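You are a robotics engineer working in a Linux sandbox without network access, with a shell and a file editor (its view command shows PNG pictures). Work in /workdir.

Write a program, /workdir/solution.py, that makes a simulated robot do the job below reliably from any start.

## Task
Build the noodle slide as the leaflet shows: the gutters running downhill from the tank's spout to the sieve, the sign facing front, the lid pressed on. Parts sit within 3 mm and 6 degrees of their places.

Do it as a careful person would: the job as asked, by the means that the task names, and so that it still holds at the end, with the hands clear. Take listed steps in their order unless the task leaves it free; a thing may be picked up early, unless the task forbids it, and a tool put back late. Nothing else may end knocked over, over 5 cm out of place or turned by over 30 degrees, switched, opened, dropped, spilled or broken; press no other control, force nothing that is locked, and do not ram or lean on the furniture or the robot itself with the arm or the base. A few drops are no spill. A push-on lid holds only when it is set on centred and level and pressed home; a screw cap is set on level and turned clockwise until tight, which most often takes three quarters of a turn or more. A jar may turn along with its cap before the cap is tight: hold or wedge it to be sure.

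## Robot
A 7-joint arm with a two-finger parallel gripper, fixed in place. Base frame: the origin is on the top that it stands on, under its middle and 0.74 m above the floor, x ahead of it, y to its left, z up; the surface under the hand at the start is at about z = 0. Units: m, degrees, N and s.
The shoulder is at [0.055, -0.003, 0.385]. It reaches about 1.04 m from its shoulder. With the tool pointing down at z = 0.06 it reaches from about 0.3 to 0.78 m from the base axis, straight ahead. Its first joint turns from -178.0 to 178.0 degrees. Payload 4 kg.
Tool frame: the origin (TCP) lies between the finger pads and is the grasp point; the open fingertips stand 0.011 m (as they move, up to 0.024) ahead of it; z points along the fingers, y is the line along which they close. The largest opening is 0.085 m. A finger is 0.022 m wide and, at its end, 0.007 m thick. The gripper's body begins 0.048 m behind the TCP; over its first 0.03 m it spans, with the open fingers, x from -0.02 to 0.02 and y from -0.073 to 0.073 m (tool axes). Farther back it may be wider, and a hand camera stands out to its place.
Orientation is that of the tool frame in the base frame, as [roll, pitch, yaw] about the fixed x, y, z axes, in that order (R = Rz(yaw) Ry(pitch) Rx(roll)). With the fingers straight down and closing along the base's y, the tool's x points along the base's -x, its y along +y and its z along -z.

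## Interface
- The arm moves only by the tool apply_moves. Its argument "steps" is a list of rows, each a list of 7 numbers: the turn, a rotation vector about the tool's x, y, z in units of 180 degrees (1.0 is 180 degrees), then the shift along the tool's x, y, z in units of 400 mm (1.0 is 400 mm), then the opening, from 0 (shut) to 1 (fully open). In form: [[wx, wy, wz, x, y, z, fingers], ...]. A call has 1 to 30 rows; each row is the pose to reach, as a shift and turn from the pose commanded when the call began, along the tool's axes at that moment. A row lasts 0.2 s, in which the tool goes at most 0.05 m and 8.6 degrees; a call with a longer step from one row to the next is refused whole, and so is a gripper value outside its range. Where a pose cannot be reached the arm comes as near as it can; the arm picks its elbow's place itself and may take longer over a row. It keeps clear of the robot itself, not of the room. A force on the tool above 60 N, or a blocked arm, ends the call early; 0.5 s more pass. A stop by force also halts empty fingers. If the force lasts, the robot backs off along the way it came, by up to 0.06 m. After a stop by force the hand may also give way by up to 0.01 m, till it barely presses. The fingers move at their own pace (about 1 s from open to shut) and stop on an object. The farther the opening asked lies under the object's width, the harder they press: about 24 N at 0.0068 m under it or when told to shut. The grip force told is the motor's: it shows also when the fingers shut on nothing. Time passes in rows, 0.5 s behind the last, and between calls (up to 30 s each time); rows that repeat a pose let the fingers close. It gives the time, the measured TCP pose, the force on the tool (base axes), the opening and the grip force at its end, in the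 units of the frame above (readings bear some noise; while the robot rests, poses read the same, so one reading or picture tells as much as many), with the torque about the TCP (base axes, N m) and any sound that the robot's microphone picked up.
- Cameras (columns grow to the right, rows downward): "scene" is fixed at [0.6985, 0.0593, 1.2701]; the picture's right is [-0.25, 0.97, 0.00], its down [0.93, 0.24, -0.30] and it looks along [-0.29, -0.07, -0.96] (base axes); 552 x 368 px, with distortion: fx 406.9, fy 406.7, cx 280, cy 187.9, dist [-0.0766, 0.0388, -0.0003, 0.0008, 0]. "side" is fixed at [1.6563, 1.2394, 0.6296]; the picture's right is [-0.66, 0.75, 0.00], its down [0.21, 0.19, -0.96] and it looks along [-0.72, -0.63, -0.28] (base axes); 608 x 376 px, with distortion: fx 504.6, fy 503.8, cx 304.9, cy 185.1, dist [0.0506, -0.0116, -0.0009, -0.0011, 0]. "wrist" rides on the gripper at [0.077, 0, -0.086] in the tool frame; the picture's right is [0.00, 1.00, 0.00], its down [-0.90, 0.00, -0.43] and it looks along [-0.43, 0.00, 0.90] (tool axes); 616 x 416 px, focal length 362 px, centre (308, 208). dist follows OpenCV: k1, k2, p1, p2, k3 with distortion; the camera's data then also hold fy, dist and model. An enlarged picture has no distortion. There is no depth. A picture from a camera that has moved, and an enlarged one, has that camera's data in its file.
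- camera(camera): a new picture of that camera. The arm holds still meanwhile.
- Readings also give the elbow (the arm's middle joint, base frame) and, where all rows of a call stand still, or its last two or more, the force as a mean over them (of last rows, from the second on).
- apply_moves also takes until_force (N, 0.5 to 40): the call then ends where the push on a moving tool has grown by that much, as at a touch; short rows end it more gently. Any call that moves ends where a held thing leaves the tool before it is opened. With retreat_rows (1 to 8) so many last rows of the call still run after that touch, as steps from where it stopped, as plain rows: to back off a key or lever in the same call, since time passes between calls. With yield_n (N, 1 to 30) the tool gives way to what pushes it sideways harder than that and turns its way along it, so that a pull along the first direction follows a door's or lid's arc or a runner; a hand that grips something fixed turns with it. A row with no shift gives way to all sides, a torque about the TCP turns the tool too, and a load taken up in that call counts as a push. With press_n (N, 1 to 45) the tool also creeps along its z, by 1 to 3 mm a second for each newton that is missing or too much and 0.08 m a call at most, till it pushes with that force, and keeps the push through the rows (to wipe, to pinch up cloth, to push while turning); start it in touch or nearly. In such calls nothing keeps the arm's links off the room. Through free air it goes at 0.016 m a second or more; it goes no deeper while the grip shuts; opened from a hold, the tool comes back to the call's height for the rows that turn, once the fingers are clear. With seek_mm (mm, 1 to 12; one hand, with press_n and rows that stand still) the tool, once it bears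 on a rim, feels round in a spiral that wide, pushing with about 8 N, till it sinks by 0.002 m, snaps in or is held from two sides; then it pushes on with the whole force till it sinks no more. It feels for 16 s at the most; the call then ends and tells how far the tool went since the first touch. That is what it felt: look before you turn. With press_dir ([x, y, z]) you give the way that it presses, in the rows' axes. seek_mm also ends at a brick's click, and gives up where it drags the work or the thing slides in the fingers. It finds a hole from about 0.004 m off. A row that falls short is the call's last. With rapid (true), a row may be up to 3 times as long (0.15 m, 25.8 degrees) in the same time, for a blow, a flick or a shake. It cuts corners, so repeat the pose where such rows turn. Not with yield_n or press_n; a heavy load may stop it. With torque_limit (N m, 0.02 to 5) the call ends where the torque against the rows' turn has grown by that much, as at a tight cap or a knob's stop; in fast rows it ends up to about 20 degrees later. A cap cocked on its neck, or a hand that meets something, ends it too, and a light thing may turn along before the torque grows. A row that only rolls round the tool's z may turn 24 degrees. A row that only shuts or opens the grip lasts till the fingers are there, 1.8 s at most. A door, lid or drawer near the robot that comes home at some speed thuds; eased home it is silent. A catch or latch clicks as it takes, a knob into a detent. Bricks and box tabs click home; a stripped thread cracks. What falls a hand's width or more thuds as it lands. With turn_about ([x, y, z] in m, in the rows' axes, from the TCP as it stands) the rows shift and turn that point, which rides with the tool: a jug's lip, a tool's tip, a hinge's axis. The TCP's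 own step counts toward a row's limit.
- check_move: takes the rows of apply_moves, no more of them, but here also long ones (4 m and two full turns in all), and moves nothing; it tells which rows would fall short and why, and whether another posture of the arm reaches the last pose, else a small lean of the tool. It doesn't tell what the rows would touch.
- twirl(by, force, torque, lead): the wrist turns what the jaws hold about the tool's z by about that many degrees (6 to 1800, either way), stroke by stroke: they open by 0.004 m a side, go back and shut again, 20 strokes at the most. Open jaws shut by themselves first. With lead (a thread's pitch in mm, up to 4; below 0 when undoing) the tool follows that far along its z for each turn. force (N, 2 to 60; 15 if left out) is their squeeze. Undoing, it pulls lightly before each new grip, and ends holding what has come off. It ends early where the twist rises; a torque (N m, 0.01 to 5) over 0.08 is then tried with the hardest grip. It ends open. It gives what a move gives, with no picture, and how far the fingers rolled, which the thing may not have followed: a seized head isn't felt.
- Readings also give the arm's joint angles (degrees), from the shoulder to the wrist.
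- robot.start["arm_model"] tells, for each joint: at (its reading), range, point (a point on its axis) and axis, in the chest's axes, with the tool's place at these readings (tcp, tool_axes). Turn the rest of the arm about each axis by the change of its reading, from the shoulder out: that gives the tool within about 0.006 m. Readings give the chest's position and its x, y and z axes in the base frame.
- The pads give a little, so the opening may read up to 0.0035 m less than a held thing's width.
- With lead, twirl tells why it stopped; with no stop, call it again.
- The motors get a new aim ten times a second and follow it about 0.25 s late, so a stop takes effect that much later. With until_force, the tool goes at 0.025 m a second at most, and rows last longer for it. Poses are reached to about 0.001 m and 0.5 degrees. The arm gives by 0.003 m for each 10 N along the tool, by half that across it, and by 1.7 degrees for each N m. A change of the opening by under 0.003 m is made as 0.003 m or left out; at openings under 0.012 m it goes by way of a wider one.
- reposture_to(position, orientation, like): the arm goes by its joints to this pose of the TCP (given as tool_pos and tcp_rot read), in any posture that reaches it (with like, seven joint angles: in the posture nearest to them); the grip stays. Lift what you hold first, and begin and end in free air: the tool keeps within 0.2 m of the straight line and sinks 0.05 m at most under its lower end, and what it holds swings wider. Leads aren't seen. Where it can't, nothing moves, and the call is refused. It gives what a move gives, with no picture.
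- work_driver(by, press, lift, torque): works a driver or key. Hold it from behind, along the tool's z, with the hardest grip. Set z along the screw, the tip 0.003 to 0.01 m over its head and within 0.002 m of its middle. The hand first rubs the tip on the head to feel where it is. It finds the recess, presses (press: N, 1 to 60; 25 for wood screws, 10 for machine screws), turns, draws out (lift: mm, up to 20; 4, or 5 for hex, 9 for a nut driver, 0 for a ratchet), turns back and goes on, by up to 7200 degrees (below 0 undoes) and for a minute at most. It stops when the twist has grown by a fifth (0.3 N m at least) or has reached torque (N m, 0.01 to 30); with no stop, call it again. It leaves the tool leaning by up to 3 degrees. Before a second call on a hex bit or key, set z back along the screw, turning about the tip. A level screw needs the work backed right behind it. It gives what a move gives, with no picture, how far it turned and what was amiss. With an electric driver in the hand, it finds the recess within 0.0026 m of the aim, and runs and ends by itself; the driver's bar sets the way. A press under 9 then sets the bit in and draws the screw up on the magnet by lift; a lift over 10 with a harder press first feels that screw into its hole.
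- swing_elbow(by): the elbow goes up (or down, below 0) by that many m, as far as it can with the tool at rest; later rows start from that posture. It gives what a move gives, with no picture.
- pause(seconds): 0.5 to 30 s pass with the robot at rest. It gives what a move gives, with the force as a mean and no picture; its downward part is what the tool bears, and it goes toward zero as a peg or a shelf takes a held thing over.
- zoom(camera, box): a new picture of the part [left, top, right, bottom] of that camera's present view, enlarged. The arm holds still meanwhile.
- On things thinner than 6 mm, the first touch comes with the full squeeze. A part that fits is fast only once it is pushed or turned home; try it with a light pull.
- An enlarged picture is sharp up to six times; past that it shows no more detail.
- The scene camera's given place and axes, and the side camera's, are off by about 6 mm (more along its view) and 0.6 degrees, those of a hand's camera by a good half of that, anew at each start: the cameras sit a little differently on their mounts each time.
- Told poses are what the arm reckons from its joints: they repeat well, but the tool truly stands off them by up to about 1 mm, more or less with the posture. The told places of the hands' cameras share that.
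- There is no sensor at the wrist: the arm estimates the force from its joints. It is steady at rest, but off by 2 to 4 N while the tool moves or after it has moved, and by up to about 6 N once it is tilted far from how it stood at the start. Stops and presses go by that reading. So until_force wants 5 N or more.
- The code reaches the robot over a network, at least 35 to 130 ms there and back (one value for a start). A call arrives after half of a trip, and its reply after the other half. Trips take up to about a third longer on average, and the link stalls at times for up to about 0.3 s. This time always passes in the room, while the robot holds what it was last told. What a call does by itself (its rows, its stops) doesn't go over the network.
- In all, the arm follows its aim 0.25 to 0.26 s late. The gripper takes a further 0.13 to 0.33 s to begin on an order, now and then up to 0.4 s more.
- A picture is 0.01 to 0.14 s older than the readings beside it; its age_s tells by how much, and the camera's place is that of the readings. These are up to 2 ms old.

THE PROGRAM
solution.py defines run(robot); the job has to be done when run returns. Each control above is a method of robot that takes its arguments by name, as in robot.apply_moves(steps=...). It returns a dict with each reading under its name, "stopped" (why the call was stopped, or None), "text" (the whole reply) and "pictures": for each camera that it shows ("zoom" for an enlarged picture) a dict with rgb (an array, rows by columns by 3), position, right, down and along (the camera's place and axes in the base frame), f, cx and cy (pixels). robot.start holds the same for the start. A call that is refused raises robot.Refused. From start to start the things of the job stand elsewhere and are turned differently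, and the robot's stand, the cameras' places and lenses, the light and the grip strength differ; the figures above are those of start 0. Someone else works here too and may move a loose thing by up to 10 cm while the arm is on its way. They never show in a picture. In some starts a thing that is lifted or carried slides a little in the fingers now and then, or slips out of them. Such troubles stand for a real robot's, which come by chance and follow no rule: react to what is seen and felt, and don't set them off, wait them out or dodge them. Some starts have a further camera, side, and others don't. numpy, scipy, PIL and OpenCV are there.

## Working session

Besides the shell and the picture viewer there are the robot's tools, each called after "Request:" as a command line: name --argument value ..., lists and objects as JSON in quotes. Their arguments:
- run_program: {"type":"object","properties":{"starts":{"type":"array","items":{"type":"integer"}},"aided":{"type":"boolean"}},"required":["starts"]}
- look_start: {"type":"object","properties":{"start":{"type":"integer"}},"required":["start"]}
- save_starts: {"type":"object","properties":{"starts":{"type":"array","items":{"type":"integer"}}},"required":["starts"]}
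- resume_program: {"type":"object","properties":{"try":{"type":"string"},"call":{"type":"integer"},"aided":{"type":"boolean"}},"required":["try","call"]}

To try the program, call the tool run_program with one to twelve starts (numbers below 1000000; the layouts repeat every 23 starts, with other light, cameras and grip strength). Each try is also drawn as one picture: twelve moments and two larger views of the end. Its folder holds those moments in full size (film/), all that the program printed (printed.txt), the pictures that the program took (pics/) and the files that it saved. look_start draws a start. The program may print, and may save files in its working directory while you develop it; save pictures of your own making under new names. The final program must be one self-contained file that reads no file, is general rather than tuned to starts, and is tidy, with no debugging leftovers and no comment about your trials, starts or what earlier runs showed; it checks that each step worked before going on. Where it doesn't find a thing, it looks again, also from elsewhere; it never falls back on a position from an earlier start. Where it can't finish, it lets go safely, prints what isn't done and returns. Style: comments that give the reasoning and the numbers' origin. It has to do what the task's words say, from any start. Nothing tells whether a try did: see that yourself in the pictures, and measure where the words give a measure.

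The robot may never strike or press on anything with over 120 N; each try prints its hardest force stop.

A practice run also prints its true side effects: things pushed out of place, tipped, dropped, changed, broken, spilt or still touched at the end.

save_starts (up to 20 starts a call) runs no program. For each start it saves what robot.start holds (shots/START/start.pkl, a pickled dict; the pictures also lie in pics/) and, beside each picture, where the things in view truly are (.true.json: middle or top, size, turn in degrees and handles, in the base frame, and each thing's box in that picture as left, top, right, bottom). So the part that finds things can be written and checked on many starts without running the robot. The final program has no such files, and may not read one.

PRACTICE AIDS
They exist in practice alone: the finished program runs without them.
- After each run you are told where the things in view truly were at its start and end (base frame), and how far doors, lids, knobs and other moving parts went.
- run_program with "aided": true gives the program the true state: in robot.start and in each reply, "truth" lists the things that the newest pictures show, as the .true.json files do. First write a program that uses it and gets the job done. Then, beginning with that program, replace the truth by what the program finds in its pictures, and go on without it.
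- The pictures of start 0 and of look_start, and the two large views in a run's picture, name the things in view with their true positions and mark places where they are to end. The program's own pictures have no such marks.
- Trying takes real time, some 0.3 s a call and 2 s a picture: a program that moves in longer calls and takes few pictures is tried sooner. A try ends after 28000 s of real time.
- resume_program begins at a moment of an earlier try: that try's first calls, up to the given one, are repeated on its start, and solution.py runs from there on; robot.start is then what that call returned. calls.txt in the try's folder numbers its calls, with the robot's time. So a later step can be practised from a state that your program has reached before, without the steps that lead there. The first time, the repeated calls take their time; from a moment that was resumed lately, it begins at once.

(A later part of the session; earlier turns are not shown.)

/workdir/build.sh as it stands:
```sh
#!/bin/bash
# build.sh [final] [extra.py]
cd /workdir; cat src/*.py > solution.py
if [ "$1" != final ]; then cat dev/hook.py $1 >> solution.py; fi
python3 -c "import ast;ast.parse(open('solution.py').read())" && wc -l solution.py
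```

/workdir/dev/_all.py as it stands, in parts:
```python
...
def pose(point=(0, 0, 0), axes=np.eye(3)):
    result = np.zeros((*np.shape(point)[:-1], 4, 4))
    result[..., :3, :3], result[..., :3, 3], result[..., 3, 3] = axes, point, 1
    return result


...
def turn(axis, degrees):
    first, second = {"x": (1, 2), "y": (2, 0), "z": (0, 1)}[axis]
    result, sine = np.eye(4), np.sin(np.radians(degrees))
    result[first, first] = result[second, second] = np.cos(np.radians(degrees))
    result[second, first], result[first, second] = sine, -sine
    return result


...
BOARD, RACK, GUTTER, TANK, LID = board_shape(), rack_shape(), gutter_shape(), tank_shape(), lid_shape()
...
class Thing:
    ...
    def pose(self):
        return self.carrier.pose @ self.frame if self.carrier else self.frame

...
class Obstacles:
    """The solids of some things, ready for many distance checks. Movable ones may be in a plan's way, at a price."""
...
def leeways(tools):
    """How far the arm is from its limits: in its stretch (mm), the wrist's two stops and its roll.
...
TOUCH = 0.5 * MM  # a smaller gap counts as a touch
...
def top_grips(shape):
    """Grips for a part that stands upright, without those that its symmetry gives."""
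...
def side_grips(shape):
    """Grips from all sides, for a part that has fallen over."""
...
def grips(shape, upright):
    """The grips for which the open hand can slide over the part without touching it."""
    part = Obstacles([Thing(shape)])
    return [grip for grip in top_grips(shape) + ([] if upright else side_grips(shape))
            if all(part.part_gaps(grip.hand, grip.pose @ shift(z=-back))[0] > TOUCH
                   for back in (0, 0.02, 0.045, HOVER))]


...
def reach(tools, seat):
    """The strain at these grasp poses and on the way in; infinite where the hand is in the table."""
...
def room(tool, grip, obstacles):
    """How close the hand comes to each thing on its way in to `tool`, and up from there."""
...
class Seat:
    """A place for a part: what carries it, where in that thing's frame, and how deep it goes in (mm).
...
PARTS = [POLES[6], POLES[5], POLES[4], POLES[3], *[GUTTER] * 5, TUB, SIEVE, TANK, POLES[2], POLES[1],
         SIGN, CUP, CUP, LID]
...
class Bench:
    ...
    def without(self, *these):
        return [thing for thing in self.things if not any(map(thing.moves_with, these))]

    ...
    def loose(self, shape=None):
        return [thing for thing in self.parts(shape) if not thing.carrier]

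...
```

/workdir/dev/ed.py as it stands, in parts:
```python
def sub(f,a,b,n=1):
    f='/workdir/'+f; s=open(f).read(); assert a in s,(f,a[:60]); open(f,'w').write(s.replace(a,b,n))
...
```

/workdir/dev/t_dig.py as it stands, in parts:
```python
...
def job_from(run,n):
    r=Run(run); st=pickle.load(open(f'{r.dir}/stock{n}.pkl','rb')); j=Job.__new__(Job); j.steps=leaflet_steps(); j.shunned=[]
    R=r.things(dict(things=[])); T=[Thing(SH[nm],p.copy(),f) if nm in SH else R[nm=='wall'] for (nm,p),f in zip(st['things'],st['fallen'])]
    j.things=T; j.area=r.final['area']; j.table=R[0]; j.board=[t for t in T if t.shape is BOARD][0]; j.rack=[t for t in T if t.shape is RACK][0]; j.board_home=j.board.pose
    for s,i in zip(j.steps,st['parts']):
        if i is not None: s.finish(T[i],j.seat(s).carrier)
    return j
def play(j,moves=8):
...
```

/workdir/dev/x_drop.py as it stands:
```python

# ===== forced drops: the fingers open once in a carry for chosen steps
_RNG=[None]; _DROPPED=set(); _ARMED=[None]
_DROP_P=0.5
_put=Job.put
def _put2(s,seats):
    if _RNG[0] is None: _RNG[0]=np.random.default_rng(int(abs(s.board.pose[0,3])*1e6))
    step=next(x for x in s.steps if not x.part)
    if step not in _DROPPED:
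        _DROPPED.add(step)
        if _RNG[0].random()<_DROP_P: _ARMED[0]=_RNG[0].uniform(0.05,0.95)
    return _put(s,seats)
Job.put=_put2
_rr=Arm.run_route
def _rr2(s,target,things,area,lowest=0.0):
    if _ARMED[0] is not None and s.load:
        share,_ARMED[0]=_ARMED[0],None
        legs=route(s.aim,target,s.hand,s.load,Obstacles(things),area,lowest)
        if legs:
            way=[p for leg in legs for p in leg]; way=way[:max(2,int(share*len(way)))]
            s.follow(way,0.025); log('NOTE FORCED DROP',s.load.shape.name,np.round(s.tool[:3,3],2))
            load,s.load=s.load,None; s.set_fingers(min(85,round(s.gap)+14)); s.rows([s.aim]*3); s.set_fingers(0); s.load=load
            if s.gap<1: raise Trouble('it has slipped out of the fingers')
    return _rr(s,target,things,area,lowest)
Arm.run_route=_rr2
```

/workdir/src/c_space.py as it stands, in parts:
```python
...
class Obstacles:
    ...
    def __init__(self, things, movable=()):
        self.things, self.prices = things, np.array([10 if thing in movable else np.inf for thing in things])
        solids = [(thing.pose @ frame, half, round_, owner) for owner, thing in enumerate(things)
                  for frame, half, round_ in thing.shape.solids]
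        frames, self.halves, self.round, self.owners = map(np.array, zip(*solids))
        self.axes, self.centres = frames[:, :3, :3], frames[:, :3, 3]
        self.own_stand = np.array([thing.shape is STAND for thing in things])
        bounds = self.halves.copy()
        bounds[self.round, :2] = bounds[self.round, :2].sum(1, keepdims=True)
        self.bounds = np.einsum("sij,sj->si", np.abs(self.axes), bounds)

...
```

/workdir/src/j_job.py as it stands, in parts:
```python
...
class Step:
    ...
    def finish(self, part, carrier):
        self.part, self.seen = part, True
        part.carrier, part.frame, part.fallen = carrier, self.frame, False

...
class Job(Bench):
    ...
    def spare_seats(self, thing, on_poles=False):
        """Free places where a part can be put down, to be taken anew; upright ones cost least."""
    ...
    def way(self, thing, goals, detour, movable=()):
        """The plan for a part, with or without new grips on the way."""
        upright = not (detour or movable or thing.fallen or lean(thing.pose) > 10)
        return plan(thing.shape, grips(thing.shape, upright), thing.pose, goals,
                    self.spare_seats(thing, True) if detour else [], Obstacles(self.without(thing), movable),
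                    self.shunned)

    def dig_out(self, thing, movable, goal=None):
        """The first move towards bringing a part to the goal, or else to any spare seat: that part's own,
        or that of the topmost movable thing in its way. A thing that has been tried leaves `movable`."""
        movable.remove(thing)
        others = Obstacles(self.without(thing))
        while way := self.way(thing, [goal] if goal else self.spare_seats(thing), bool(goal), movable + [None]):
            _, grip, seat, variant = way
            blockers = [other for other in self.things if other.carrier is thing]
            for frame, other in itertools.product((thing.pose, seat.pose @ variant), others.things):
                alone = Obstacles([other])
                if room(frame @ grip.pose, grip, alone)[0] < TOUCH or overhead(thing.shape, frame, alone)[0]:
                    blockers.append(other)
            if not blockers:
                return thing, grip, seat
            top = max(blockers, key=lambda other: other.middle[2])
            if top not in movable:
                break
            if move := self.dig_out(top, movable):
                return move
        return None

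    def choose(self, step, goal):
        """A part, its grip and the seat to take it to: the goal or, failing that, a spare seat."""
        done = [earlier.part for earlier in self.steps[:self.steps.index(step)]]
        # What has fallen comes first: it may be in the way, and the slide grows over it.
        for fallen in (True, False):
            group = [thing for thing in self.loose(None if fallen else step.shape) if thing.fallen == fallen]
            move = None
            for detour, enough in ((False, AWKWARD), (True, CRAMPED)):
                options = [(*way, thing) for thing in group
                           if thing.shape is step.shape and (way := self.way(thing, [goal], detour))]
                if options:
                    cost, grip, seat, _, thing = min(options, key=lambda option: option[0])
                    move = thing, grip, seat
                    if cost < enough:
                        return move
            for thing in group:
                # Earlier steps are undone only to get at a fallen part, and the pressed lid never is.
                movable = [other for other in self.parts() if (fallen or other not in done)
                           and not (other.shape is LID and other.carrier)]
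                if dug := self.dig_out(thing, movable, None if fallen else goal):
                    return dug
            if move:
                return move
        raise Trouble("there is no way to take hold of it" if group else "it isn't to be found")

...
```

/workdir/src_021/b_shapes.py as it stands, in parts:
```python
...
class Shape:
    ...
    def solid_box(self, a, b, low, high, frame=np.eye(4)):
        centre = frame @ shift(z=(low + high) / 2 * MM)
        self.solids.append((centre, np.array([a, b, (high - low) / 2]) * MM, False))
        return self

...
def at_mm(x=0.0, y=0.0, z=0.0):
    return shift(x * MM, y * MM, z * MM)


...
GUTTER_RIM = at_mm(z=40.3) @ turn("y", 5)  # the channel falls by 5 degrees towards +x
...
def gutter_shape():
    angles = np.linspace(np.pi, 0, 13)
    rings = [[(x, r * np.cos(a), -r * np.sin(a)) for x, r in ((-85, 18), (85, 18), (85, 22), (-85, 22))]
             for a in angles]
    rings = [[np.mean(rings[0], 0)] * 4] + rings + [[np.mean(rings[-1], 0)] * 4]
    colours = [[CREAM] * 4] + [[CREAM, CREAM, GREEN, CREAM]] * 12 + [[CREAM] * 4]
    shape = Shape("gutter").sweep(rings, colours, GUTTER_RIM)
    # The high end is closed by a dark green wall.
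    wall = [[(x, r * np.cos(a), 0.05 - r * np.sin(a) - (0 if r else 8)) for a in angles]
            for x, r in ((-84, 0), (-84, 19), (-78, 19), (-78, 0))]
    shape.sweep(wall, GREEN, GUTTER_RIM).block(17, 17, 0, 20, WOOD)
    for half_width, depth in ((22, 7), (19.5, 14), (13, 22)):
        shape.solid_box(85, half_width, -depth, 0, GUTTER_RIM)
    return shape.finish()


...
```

View /workdir/view/a.png

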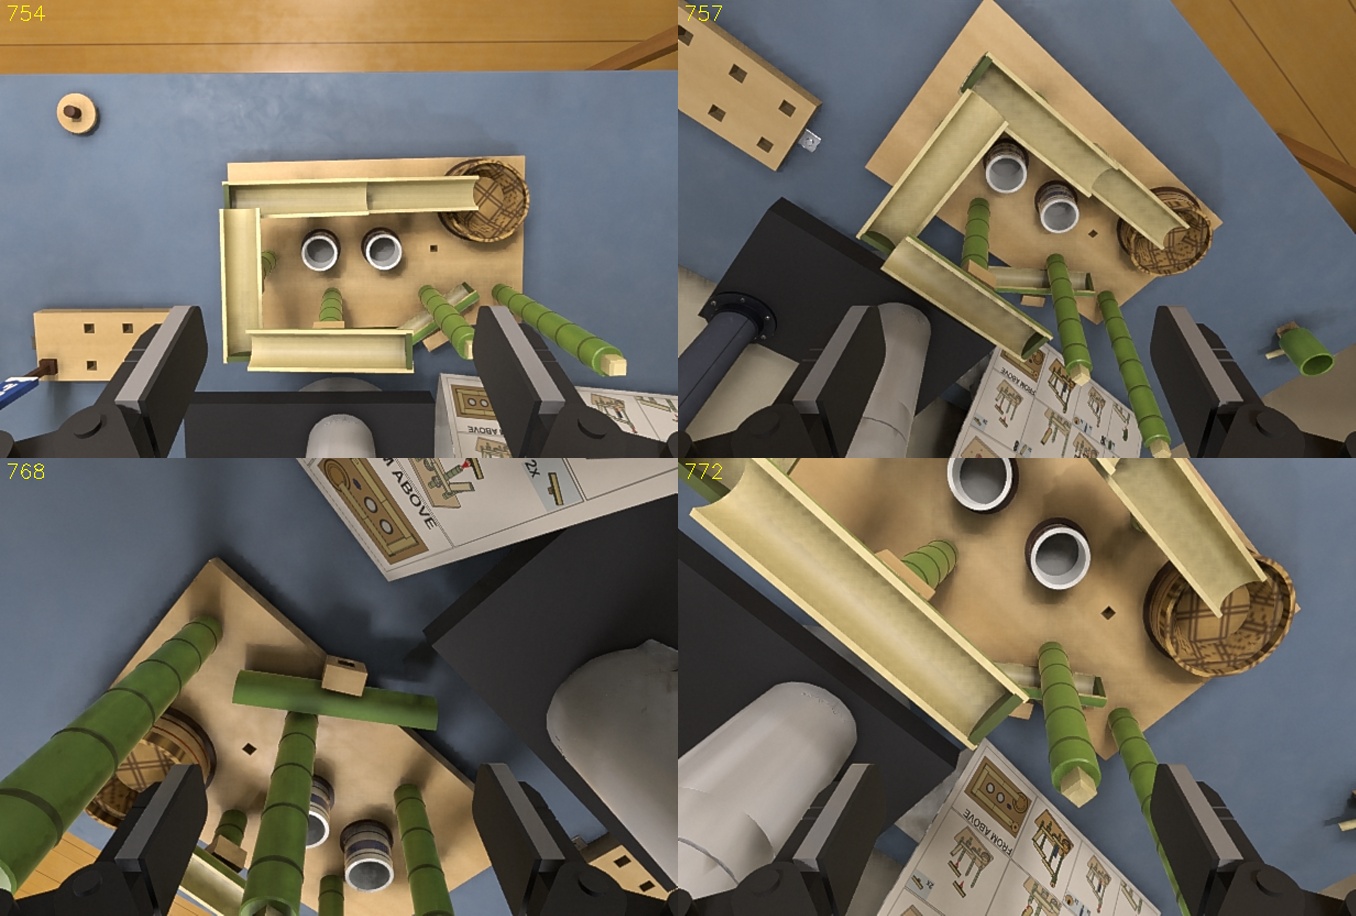

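```bash
cd /workdir && export OMP_NUM_THREADS=1 OPENBLAS_NUM_THREADS=1 && cat > /tmp/d2.py <<'E'
import sys; sys.path.insert(0,'/workdir/dev')
from t_dig import *
import collections
j=job_from('021_start10',772)
th=[t for t in j.loose() if t.fallen][0]; O=Obstacles(j.without(th),j.without(th))
G=grips(GUTTER,False); print(len(G),collections.Counter(g.width for g in G), len(top_grips(GUTTER)+side_grips(GUTTER)))
T=np.array([th.pose@g.pose for g in G]); seat=Seat(j.table,np.eye(4)); R=reach(T,seat)
tilt=np.degrees(np.arccos(-T[:,2,2])); print('tilt<60',(tilt<60).sum(),'reach',np.isfinite(R).sum())
C=collections.Counter()
for g,t,r in zip(G,T,R):
    if np.isfinite(r):
        gaps=room(t,g,O); C[(g.width,tuple(sorted({x.shape.name[:7] for x,q in zip(O.things,gaps) if q<TOUCH and x.shape not in PARTS})))]+=1
print(C)
L=leeways(T[tilt<45]); print((L<0).mean(1))
print(th.pose)
E
python /tmp/d2.py
```

```text
1148 Counter({44: 660, 34: 488}) 2328
tilt<60 132 reach 521
Counter({(44, ('board', 'table')): 253, (44, ('board',)): 77, (44, ('board', 'leaflet', 'table')): 30, (44, ('board', 'leaflet', 'stand', 'table', 'wall')): 28, (44, ('board', 'stand', 'table')): 22, (44, ('board', 'rack', 'stand', 'table')): 14, (34, ('leaflet', 'stand', 'wall')): 13, (44, ('board', 'leaflet', 'table', 'wall')): 12, (34, ('leaflet', 'stand')): 12, (34, ('board', 'table')): 11, (44, ('leaflet', 'stand', 'table', 'wall')): 8, (44, ('stand', 'table', 'wall')): 8, (44, ('board', 'leaflet', 'stand', 'table')): 6, (34, ('board', 'leaflet', 'table', 'wall')): 6, (34, ('board', 'leaflet', 'stand', 'wall')): 5, (44, ('board', 'stand', 'table', 'wall')): 4, (34, ('board', 'leaflet', 'table')): 4, (44, ('rack', 'stand', 'table')): 2, (44, ('leaflet', 'stand', 'table')): 2, (34, ('board', 'leaflet', 'stand',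 'table', 'wall')): 2, (34, ('board', 'leaflet', 'stand')): 1, (34, ('board', 'stand', 'table')): 1})
[0.675 0.    0.675 0.5  ]
[[-0.5178 -0.1141  0.8478  0.1876]
 [ 0.8552 -0.0941  0.5097 -0.1426]
 [ 0.0216  0.989   0.1463  0.0425]
 [ 0.      0.      0.      1.    ]]
```

```bash
cd /workdir && export OMP_NUM_THREADS=1 OPENBLAS_NUM_THREADS=1 && cat > /tmp/e4.py <<'E'
import sys; sys.path.insert(0,'/workdir/dev')
from ed import *
sub('src/b_shapes.py','''    for half_width, depth in ((22, 7), (19.5, 14), (13, 22)):
        shape.solid_box(85, half_width, -depth, 0, GUTTER_RIM)
    return shape.finish()''','''    for angle in range(-72, 73, 36):
        shape.solid_box(85, 6.3, -21.8, -17.6, GUTTER_RIM @ turn("x", angle))
    return shape.solid_box(3, 15, -14, 0, GUTTER_RIM @ at_mm(-81)).finish()''')
sub('src/j_job.py','''"there is no way to take hold of it" if group else "it isn't to be found")''','''"there is no way to take hold of it" if self.loose(step.shape) else "it isn't to be found")''')
sub('src/j_job.py','''        others = Obstacles(self.without(thing))
        while way := self.way(thing, [goal] if goal else self.spare_seats(thing), bool(goal), movable + [None]):
            _, grip, seat, variant = way
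            blockers = [other for other in self.things if other.carrier is thing]
            for frame, other in itertools.product((thing.pose, seat.pose @ variant), others.things):''','''        while way := self.way(thing, [goal] if goal else self.spare_seats(thing), bool(goal), movable):
            _, grip, seat, variant = way
            blockers = [other for other in self.things if other.carrier is thing]
            for frame, other in itertools.product((thing.pose, seat.pose @ variant), self.without(thing)):''')
sub('src/c_space.py','''        self.things, self.prices = things, np.array([10 if thing in movable else np.inf for thing in things])''','''        self.prices = np.array([10 if thing in movable else np.inf for thing in things])''')
E
python /tmp/e4.py; python - <<'E'
import sys; sys.path.insert(0,'/workdir/dev')
from t_dig import *
import collections
print(len(GUTTER.balls),collections.Counter(g.width for g in grips(GUTTER,False)),len(grips(GUTTER,True)),len(top_grips(GUTTER)))
print(collections.Counter((g.opening,round(g.pose[0,3],2)) for g in grips(GUTTER,False) if g.width<6))
j=job_from('021_start10',772); play(j,6)
E
```

```text
459 Counter({44: 660, 34: 568, 5.3: 220}) 228 252
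Counter({(15, np.float64(0.05)): 12, (11, np.float64(0.05)): 12, (15, np.float64(-0.08)): 10, (11, np.float64(-0.08)): 10, (15, np.float64(-0.02)): 8, (11, np.float64(-0.02)): 8, (15, np.float64(-0.03)): 8, (11, np.float64(-0.03)): 8, (15, np.float64(-0.04)): 8, (11, np.float64(-0.04)): 8, (15, np.float64(-0.05)): 8, (11, np.float64(-0.05)): 8, (15, np.float64(0.02)): 8, (11, np.float64(0.02)): 8, (15, np.float64(0.01)): 8, (11, np.float64(0.01)): 8, (15, np.float64(0.0)): 8, (11, np.float64(0.0)): 8, (15, np.float64(-0.01)): 8, (11, np.float64(-0.01)): 8, (15, np.float64(0.04)): 8, (11, np.float64(0.04)): 8, (15, np.float64(0.03)): 8, (11, np.float64(0.03)): 8, (15, np.float64(-0.06)): 4, (11, np.float64(-0.06)): 4, (15, np.float64(0.06)): 4, (11, np.float64(0.06)): 4})
  step 14: gutter [0.25 0.01 0.21] f0 -> table/0 [ 0.25 -0.45  0.  ] w44 8>8 c3.3 True True 12s
  step 13: 5-ring pole [ 0.25 -0.13  0.13] f0 -> rack/0 [0.2  0.27 0.01] w29 0>0 c3.0 True True 14s
  step 8: gutter [ 0.21 -0.13  0.05] f1 -> table/83 [-0.01  0.51  0.02] w34 22>23 c5.6 True True 4s
  step 8: 5-ring pole [0.2  0.27 0.12] f0 -> board/0 [ 0.25 -0.13  0.01] w29 0>0 c0.1 True True 1s
  step 13: gutter [ 0.25 -0.45  0.02] f0 -> 4-ring pole/0 [0.25 0.01 0.19] w44 8>8 c0.5 True True 0s
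  step 14: gutter [-0.01  0.53  0.02] f0 -> table/20 [0.37 0.47 0.01] w34 23>40 c8.6 True True 1s
```

```bash
cd /workdir && ./build.sh dev/x_drop.py
```

```text
2220 solution.py
```

Request:
run_program --starts '[46,47,48,49,50,51]' --aided true

```text
start 46: the program ran to its end; ended at 2377 s after 973 calls; force stops 0; side effects: none; picture: runs/023_start46/film.png
truly, at the start (base frame, m): slide board middle [0.314, -0.067, 0.016], turned 85.0 degrees; one ring bamboo pole middle [0.202, 0.496, 0.038], turned 119.0 degrees; two ring bamboo pole middle [-0.024, 0.459, 0.058], turned 28.0 degrees; three ring bamboo pole middle [0.2, 0.33, 0.085], turned 90.0 degrees; four ring bamboo pole middle [0.14, 0.39, 0.105], turned 90.0 degrees; five ring bamboo pole middle [0.14, 0.27, 0.125], turned 90.0 degrees; six ring bamboo pole middle [0.14, 0.33, 0.145], turned 90.0 degrees; bamboo gutter middle [0.546, -0.498, 0.024], turned -102.0 degrees; bamboo gutter middle [0.425, -0.448, 0.024], turned 86.0 degrees; bamboo gutter middle [0.345, -0.426, 0.024], turned 90.0 degrees; bamboo gutter middle [0.261, -0.408, 0.024], turned 76.0 degrees; bamboo gutter middle [0.158, -0.41, 0.024], turned 91.0 degrees; wooden tub middle [0.318, 0.254, 0.018], turned 75.0 degrees; noodle sieve middle [0.309, 0.44, 0.018], turned -7.0 degrees; dipping cup middle [0.509, 0.145, 0.024], turned 45.0 degrees; dipping cup middle [0.519, 0.273, 0.024], turned 122.0 degrees
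truly, at the end (base frame, m): slide board middle [0.314, -0.067, 0.016], turned 85.0 degrees; one ring bamboo pole middle [0.2, 0.389, 0.045], turned 90.0 degrees; two ring bamboo pole middle [0.2, 0.27, 0.065], turned 92.0 degrees; three ring bamboo pole middle [0.2, 0.33, 0.085], turned 89.0 degrees; four ring bamboo pole middle [0.14, 0.39, 0.105], turned 90.0 degrees; five ring bamboo pole middle [0.14, 0.27, 0.125], turned 90.0 degrees; six ring bamboo pole middle [0.14, 0.33, 0.145], turned 90.0 degrees; bamboo gutter middle [0.546, -0.498, 0.024], turned -102.0 degrees; bamboo gutter middle [0.425, -0.448, 0.024], turned 86.0 degrees; bamboo gutter middle [0.345, -0.426, 0.024], turned 90.0 degrees; bamboo gutter middle [0.261, -0.408, 0.024], turned 76.0 degrees; bamboo gutter middle [0.158, -0.41, 0.024], turned 91.0 degrees; wooden tub middle [0.365, -0.22, 0.044], turned -6.0 degrees; noodle sieve middle [0.365, -0.223, 0.058], turned -117.0 degrees; dipping cup middle [0.317, 0.018, 0.05], turned -8.0 degrees; dipping cup middle [0.31, -0.072, 0.05], turned 98.0 degrees
T 53 put it isn't in the fingers as it was
T 58 put it isn't in the fingers as it was
T 61 put it isn't in the fingers as it was
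T 98 grasp it isn't where it was
T 136 grasp it isn't where it was
T 194 put it isn't in its place
T 249 go the hand or its load touched something
T 255 go the hand or its load touched something
T 260 go the hand or its load touched something
T 311 lift it isn't in the fingers as it was
T 314 put it isn't in the fingers as it was
T 316 put it isn't in the fingers as it was
T 370 do it doesn't stay in the fingers or where 
T 495 travel it has slipped out of the fingers
T 641 grasp it isn't where it was
T 691 put the hand can't put it there as it holds 
T 692 put the hand can't put it there as it holds 
T 692 put the hand can't put it there as it holds 
T 749 put the hand can't put it there as it holds 
T 750 put the hand can't put it there as it holds 
T 750 put the hand can't put it there as it holds 
T 794 choose there is no way to take hold of it
T 836 choose there is no way to take hold of it
T 878 choose there is no way to take hold of it
T 919 go the hand or its load touched something
T 970 do it doesn't stay in the fingers or where 
Not done: the 1-ring pole in its hole. it doesn't stay in the fingers or where it is
Not done: the 2-ring pole in its hole.
Not done: the 3-ring pole in its hole.
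Not done: the 4-ring pole in its hole.
Not done: the 5-ring pole in its hole.
Not done: the 6-ring pole in its hole.
Not done: the gutter on the 1-ring pole.
Not done: the gutter on the 2-ring pole.
Not done: the gutter on the 3-ring pole.
Not done: the gutter on the 4-ring pole.
Not done: the gutter on the 5-ring pole.
Not done: the tank on the 6-ring pole.
Not done: the sign in its hole.
Not done: the lid pressed on the tank.
calls 973 cpu 738

start 47: the program ran to its end; ended at 2653 s after 1258 calls; force stops 0; side effects: none; picture: runs/023_start47/film.png
truly, at the start (base frame, m): slide board middle [0.361, -0.032, 0.016], turned 91.0 degrees; one ring bamboo pole middle [0.408, 0.558, 0.038], turned 135.0 degrees; two ring bamboo pole middle [0.027, 0.411, 0.058], turned -106.0 degrees; three ring bamboo pole middle [0.2, 0.33, 0.085], turned 90.0 degrees; four ring bamboo pole middle [0.14, 0.39, 0.105], turned 90.0 degrees; five ring bamboo pole middle [0.14, 0.27, 0.125], turned 90.0 degrees; six ring bamboo pole middle [0.14, 0.33, 0.145], turned 90.0 degrees; bamboo gutter middle [0.496, -0.365, 0.024], turned -109.0 degrees; bamboo gutter middle [0.407, -0.397, 0.024], turned 89.0 degrees; bamboo gutter middle [0.32, -0.393, 0.024], turned 80.0 degrees; bamboo gutter middle [0.24, -0.433, 0.024], turned 90.0 degrees; bamboo gutter middle [0.148, -0.414, 0.024], turned -110.0 degrees; wooden tub middle [0.265, 0.56, 0.018], turned 85.0 degrees; noodle sieve middle [0.325, 0.408, 0.018], turned 62.0 degrees; dipping cup middle [0.151, 0.156, 0.024], turned -163.0 degrees; dipping cup middle [0.514, 0.309, 0.024], turned -145.0 degrees
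truly, at the end (base frame, m): slide board middle [0.361, -0.032, 0.016], turned 91.0 degrees; one ring bamboo pole middle [0.438, -0.07, 0.049], turned 1.0 degrees; two ring bamboo pole middle [0.435, 0.075, 0.069], turned -176.0 degrees; three ring bamboo pole middle [0.34, 0.133, 0.089], turned 91.0 degrees; four ring bamboo pole middle [0.282, 0.036, 0.109], turned 1.0 degrees; five ring bamboo pole middle [0.286, -0.108, 0.129], turned 2.0 degrees; six ring bamboo pole middle [0.288, -0.22, 0.149], turned 2.0 degrees; bamboo gutter middle [0.339, 0.133, 0.175], turned 2.0 degrees; bamboo gutter middle [0.286, -0.109, 0.255], turned 92.0 degrees; bamboo gutter middle [0.438, -0.069, 0.095], turned -89.0 degrees; bamboo gutter middle [0.282, 0.036, 0.215], turned 92.0 degrees; bamboo gutter middle [0.434, 0.076, 0.135], turned -84.0 degrees; wooden tub middle [0.429, -0.178, 0.044], turned -18.0 degrees; noodle sieve middle [0.429, -0.178, 0.058], turned -29.0 degrees; dipping cup middle [0.357, 0.053, 0.05], turned -153.0 degrees; dipping cup middle [0.358, -0.037, 0.05], turned -36.0 degrees
T 51 travel it has slipped out of the fingers
T 171 put it isn't in the fingers as it was
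T 180 put it isn't in the fingers as it was
T 183 put it isn't in the fingers as it was
T 217 grasp it isn't where it was
T 373 travel it has slipped out of the fingers
T 592 travel stopped in row 5: the held thing left th
T 724 travel it has slipped out of the fingers
T 774 recheck the gutter on the 2-ring pole sat askew
T 839 travel it has slipped out of the fingers
T 941 travel it has slipped out of the fingers
T 1046 travel it has slipped out of the fingers
T 1173 travel it has slipped out of the fingers
calls 1258 cpu 492

start 48: the program ran to its end; ended at 3451 s after 1674 calls; force stops 0; side effects: ns lid on the floor; picture: runs/023_start48/film.png
truly, at the start (base frame, m): slide board middle [0.303, -0.044, 0.016], turned 81.0 degrees; one ring bamboo pole middle [-0.004, 0.436, 0.038], turned -50.0 degrees; two ring bamboo pole middle [0.499, 0.354, 0.058], turned 176.0 degrees; three ring bamboo pole middle [0.2, 0.33, 0.085], turned 90.0 degrees; four ring bamboo pole middle [0.14, 0.39, 0.105], turned 90.0 degrees; five ring bamboo pole middle [0.14, 0.27, 0.125], turned 90.0 degrees; six ring bamboo pole middle [0.14, 0.33, 0.145], turned 90.0 degrees; bamboo gutter middle [0.534, -0.391, 0.024], turned 87.0 degrees; bamboo gutter middle [0.416, -0.404, 0.024], turned 84.0 degrees; bamboo gutter middle [0.34, -0.43, 0.024], turned 90.0 degrees; bamboo gutter middle [0.261, -0.382, 0.024], turned 89.0 degrees; bamboo gutter middle [0.151, -0.394, 0.024], turned 90.0 degrees; wooden tub middle [0.303, 0.299, 0.018], turned 100.0 degrees; noodle sieve middle [0.332, 0.463, 0.018], turned 101.0 degrees; dipping cup middle [0.52, -0.058, 0.024], turned -86.0 degrees; dipping cup middle [0.486, 0.243, 0.024], turned 147.0 degrees
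truly, at the end (base frame, m): slide board middle [0.303, -0.044, 0.016], turned 81.0 degrees; one ring bamboo pole middle [0.371, -0.095, 0.049], turned -99.0 degrees; two ring bamboo pole middle [0.393, 0.048, 0.069], turned 79.0 degrees; three ring bamboo pole middle [0.31, 0.122, 0.089], turned -9.0 degrees; four ring bamboo pole middle [0.237, 0.037, 0.109], turned -9.0 degrees; five ring bamboo pole middle [0.214, -0.106, 0.129], turned -98.0 degrees; six ring bamboo pole middle [0.197, -0.217, 0.149], turned -9.0 degrees; bamboo gutter middle [0.309, 0.122, 0.175], turned -8.0 degrees; bamboo gutter middle [0.237, 0.036, 0.215], turned 81.0 degrees; bamboo gutter middle [0.214, -0.107, 0.255], turned 81.0 degrees; bamboo gutter middle [0.372, -0.094, 0.095], turned -99.0 degrees; bamboo gutter middle [0.394, 0.049, 0.135], turned -103.0 degrees; wooden tub middle [0.343, -0.2, 0.044], turned 17.0 degrees; noodle sieve middle [0.343, -0.199, 0.058], turned -14.0 degrees; dipping cup middle [0.313, 0.04, 0.05], turned -48.0 degrees; dipping cup middle [0.299, -0.048, 0.05], turned 74.0 degrees
T 50 travel it has slipped out of the fingers
T 121 travel it has slipped out of the fingers
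T 207 feel it has slipped out of the fingers
T 254 travel it has slipped out of the fingers
T 363 put it has swung round in the fingers
T 438 travel it has slipped out of the fingers
T 511 travel it has slipped out of the fingers
T 558 travel it has slipped out of the fingers
T 721 travel it has slipped out of the fingers
T 987 travel it has slipped out of the fingers
T 1086 choose it isn't to be found
T 1188 choose it isn't to be found
T 1319 choose it isn't to be found
T 1411 choose it isn't to be found
T 1512 choose it isn't to be found
T 1591 choose it isn't to be found
T 1673 choose it isn't to be found
Not done: the lid pressed on the tank. it isn't to be found
calls 1674 cpu 661

start 49: the program ran to its end; ended at 2045 s after 997 calls; force stops 0; side effects: none; picture: runs/023_start49/film.png
truly, at the start (base frame, m): slide board middle [0.363, -0.06, 0.016], turned -96.0 degrees; one ring bamboo pole middle [0.231, 0.588, 0.038], turned -88.0 degrees; two ring bamboo pole middle [0.034, 0.409, 0.058], turned 174.0 degrees; three ring bamboo pole middle [0.2, 0.33, 0.085], turned 90.0 degrees; four ring bamboo pole middle [0.14, 0.39, 0.105], turned 90.0 degrees; five ring bamboo pole middle [0.14, 0.27, 0.125], turned 90.0 degrees; six ring bamboo pole middle [0.14, 0.33, 0.145], turned 90.0 degrees; bamboo gutter middle [0.488, -0.416, 0.024], turned 105.0 degrees; bamboo gutter middle [0.39, -0.401, 0.024], turned 93.0 degrees; bamboo gutter middle [0.314, -0.426, 0.024], turned 94.0 degrees; bamboo gutter middle [0.231, -0.411, 0.024], turned 95.0 degrees; bamboo gutter middle [0.14, -0.385, 0.024], turned 90.0 degrees; wooden tub middle [0.328, 0.295, 0.018], turned 26.0 degrees; noodle sieve middle [0.294, 0.475, 0.018],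 turned 101.0 degrees; dipping cup middle [0.453, 0.341, 0.024], turned 137.0 degrees; dipping cup middle [0.4, 0.456, 0.024], turned -7.0 degrees
truly, at the end (base frame, m): slide board middle [0.356, -0.057, 0.016], turned -96.0 degrees; one ring bamboo pole middle [0.285, -0.009, 0.049], turned -6.0 degrees; two ring bamboo pole middle [0.269, -0.153, 0.069], turned 84.0 degrees; three ring bamboo pole middle [0.355, -0.223, 0.089], turned -6.0 degrees; four ring bamboo pole middle [0.425, -0.135, 0.109], turned -6.0 degrees; five ring bamboo pole middle [0.441, 0.009, 0.129], turned -6.0 degrees; six ring bamboo pole middle [0.453, 0.121, 0.149], turned -6.0 degrees; bamboo gutter middle [0.269, -0.155, 0.135], turned 84.0 degrees; bamboo gutter middle [0.426, -0.134, 0.215], turned -96.0 degrees; bamboo gutter middle [0.357, -0.223, 0.175], turned 173.0 degrees; bamboo gutter middle [0.441, 0.011, 0.255], turned -96.0 degrees; bamboo gutter middle [0.285, -0.01, 0.095], turned 84.0 degrees; wooden tub middle [0.309, 0.097, 0.044], turned 124.0 degrees; noodle sieve middle [0.308, 0.097, 0.058], turned 115.0 degrees; dipping cup middle [0.36, -0.053, 0.05], turned 59.0 degrees; dipping cup middle [0.35, -0.142, 0.05], turned -62.0 degrees
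T 51 travel it has slipped out of the fingers
T 146 travel it has slipped out of the fingers
T 215 travel it has slipped out of the fingers
T 337 travel it has slipped out of the fingers
T 441 travel it has slipped out of the fingers
T 531 travel it has slipped out of the fingers
T 588 go the hand or its load touched something
calls 997 cpu 328

start 50: the program ran to its end; ended at 1651 s after 801 calls; force stops 0; side effects: none; picture: runs/023_start50/film.png
truly, at the start (base frame, m): slide board middle [0.325, -0.049, 0.016], turned 101.0 degrees; one ring bamboo pole middle [0.034, 0.548, 0.038], turned 162.0 degrees; two ring bamboo pole middle [0.351, 0.544, 0.058], turned -40.0 degrees; three ring bamboo pole middle [0.2, 0.33, 0.085], turned 90.0 degrees; four ring bamboo pole middle [0.14, 0.39, 0.105], turned 90.0 degrees; five ring bamboo pole middle [0.14, 0.27, 0.125], turned 90.0 degrees; six ring bamboo pole middle [0.14, 0.33, 0.145], turned 90.0 degrees; bamboo gutter middle [0.495, -0.48, 0.024], turned -83.0 degrees; bamboo gutter middle [0.396, -0.424, 0.024], turned 83.0 degrees; bamboo gutter middle [0.308, -0.392, 0.024], turned 93.0 degrees; bamboo gutter middle [0.237, -0.397, 0.024], turned 88.0 degrees; bamboo gutter middle [0.166, -0.417, 0.024], turned -95.0 degrees; wooden tub middle [0.405, 0.267, 0.018], turned 93.0 degrees; noodle sieve middle [0.335, 0.412, 0.018], turned 112.0 degrees; dipping cup middle [0.531, 0.241, 0.024], turned 58.0 degrees; dipping cup middle [0.236, 0.542, 0.024], turned 28.0 degrees
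truly, at the end (base frame, m): slide board middle [0.325, -0.049, 0.016], turned 101.0 degrees; one ring bamboo pole middle [0.407, -0.074, 0.049], turned 11.0 degrees; two ring bamboo pole middle [0.379, 0.068, 0.069], turned -79.0 degrees; three ring bamboo pole middle [0.276, 0.11, 0.089], turned 101.0 degrees; four ring bamboo pole middle [0.236, 0.005, 0.109], turned 11.0 degrees; five ring bamboo pole middle [0.263, -0.137, 0.129], turned 11.0 degrees; six ring bamboo pole middle [0.284, -0.248, 0.149], turned 11.0 degrees; bamboo gutter middle [0.407, -0.073, 0.095], turned -76.0 degrees; bamboo gutter middle [0.38, 0.069, 0.135], turned -79.0 degrees; bamboo gutter middle [0.236, 0.004, 0.215], turned 101.0 degrees; bamboo gutter middle [0.264, -0.139, 0.255], turned 101.0 degrees; bamboo gutter middle [0.276, 0.109, 0.175], turned 11.0 degrees; wooden tub middle [0.415, -0.183, 0.044], turned 5.0 degrees; noodle sieve middle [0.416, -0.185, 0.058], turned 32.0 degrees; dipping cup middle [0.306, 0.034, 0.05], turned 14.0 degrees; dipping cup middle [0.323, -0.054, 0.05], turned -49.0 degrees
T 66 grasp the hand touched something on its way in
T 111 travel it has slipped out of the fingers
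T 180 travel it has slipped out of the fingers
T 249 travel it has slipped out of the fingers
T 349 go the arm doesn't get there
T 350 put the hand can't put it there as it holds 
T 350 put the hand can't put it there as it holds 
T 596 travel it has slipped out of the fingers
calls 801 cpu 239

start 51: the program ran to its end; ended at 3428 s after 1583 calls; force stops 0; side effects: ns flag on the floor; picture: runs/023_start51/film.png
truly, at the start (base frame, m): slide board middle [0.318, -0.025, 0.016], turned -93.0 degrees; one ring bamboo pole middle [0.133, 0.543, 0.038], turned -56.0 degrees; two ring bamboo pole middle [0.262, 0.358, 0.058], turned 97.0 degrees; three ring bamboo pole middle [0.2, 0.33, 0.085], turned 90.0 degrees; four ring bamboo pole middle [0.14, 0.39, 0.105], turned 90.0 degrees; five ring bamboo pole middle [0.14, 0.27, 0.125], turned 90.0 degrees; six ring bamboo pole middle [0.14, 0.33, 0.145], turned 90.0 degrees; bamboo gutter middle [0.472, -0.408, 0.024], turned 90.0 degrees; bamboo gutter middle [0.4, -0.402, 0.024], turned 82.0 degrees; bamboo gutter middle [0.324, -0.353, 0.024], turned 91.0 degrees; bamboo gutter middle [0.247, -0.45, 0.024], turned 81.0 degrees; bamboo gutter middle [0.161, -0.414, 0.024], turned 89.0 degrees; wooden tub middle [0.377, 0.302, 0.018], turned -44.0 degrees; noodle sieve middle [0.304, 0.489, 0.018], turned -163.0 degrees; dipping cup middle [0.452, 0.539, 0.024], turned -105.0 degrees; dipping cup middle [0.518, 0.347, 0.024], turned 32.0 degrees
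truly, at the end (base frame, m): slide board middle [0.318, -0.025, 0.016], turned -93.0 degrees; one ring bamboo pole middle [0.245, 0.019, 0.049], turned 177.0 degrees; two ring bamboo pole middle [0.238, -0.126, 0.069], turned 87.0 degrees; three ring bamboo pole middle [0.328, -0.19, 0.089], turned -93.0 degrees; four ring bamboo pole middle [0.392, -0.098, 0.109], turned -93.0 degrees; five ring bamboo pole middle [0.399, 0.047, 0.129], turned -92.0 degrees; six ring bamboo pole middle [0.404, 0.158, 0.149], turned 87.0 degrees; bamboo gutter middle [0.399, 0.047, 0.255], turned -93.0 degrees; bamboo gutter middle [0.392, -0.097, 0.215], turned -93.0 degrees; bamboo gutter middle [0.329, -0.19, 0.175], turned 178.0 degrees; bamboo gutter middle [0.238, -0.127, 0.135], turned 88.0 degrees; bamboo gutter middle [0.244, 0.018, 0.095], turned 87.0 degrees; wooden tub middle [0.261, 0.126, 0.044], turned -60.0 degrees; noodle sieve middle [0.261, 0.127, 0.058], turned 149.0 degrees; dipping cup middle [0.321, -0.019, 0.05], turned 105.0 degrees; dipping cup middle [0.316, -0.11, 0.05], turned -87.0 degrees
T 53 put it isn't in the fingers as it was
T 65 go the arm doesn't get there
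T 81 go the arm doesn't get there
T 157 travel it has slipped out of the fingers
T 219 grasp it isn't where it was
T 339 travel it has slipped out of the fingers
T 420 grasp the hand touched something on its way in
T 491 travel it has slipped out of the fingers
T 558 travel it has slipped out of the fingers
T 657 put it isn't in the fingers as it was
T 660 travel it has slipped out of the fingers
T 752 travel it has slipped out of the fingers
T 1034 travel it has slipped out of the fingers
T 1130 travel it has slipped out of the fingers
T 1291 travel it has slipped out of the fingers
T 1429 choose it isn't to be found
T 1480 choose there is no way to take hold of it
T 1504 choose there is no way to take hold of it
T 1523 choose there is no way to take hold of it
T 1543 choose there is no way to take hold of it
T 1562 choose there is no way to take hold of it
T 1582 choose there is no way to take hold of it
Not done: the sign in its hole. there is no way to take hold of it
Not done: the lid pressed on the tank.
calls 1583 cpu 668
```

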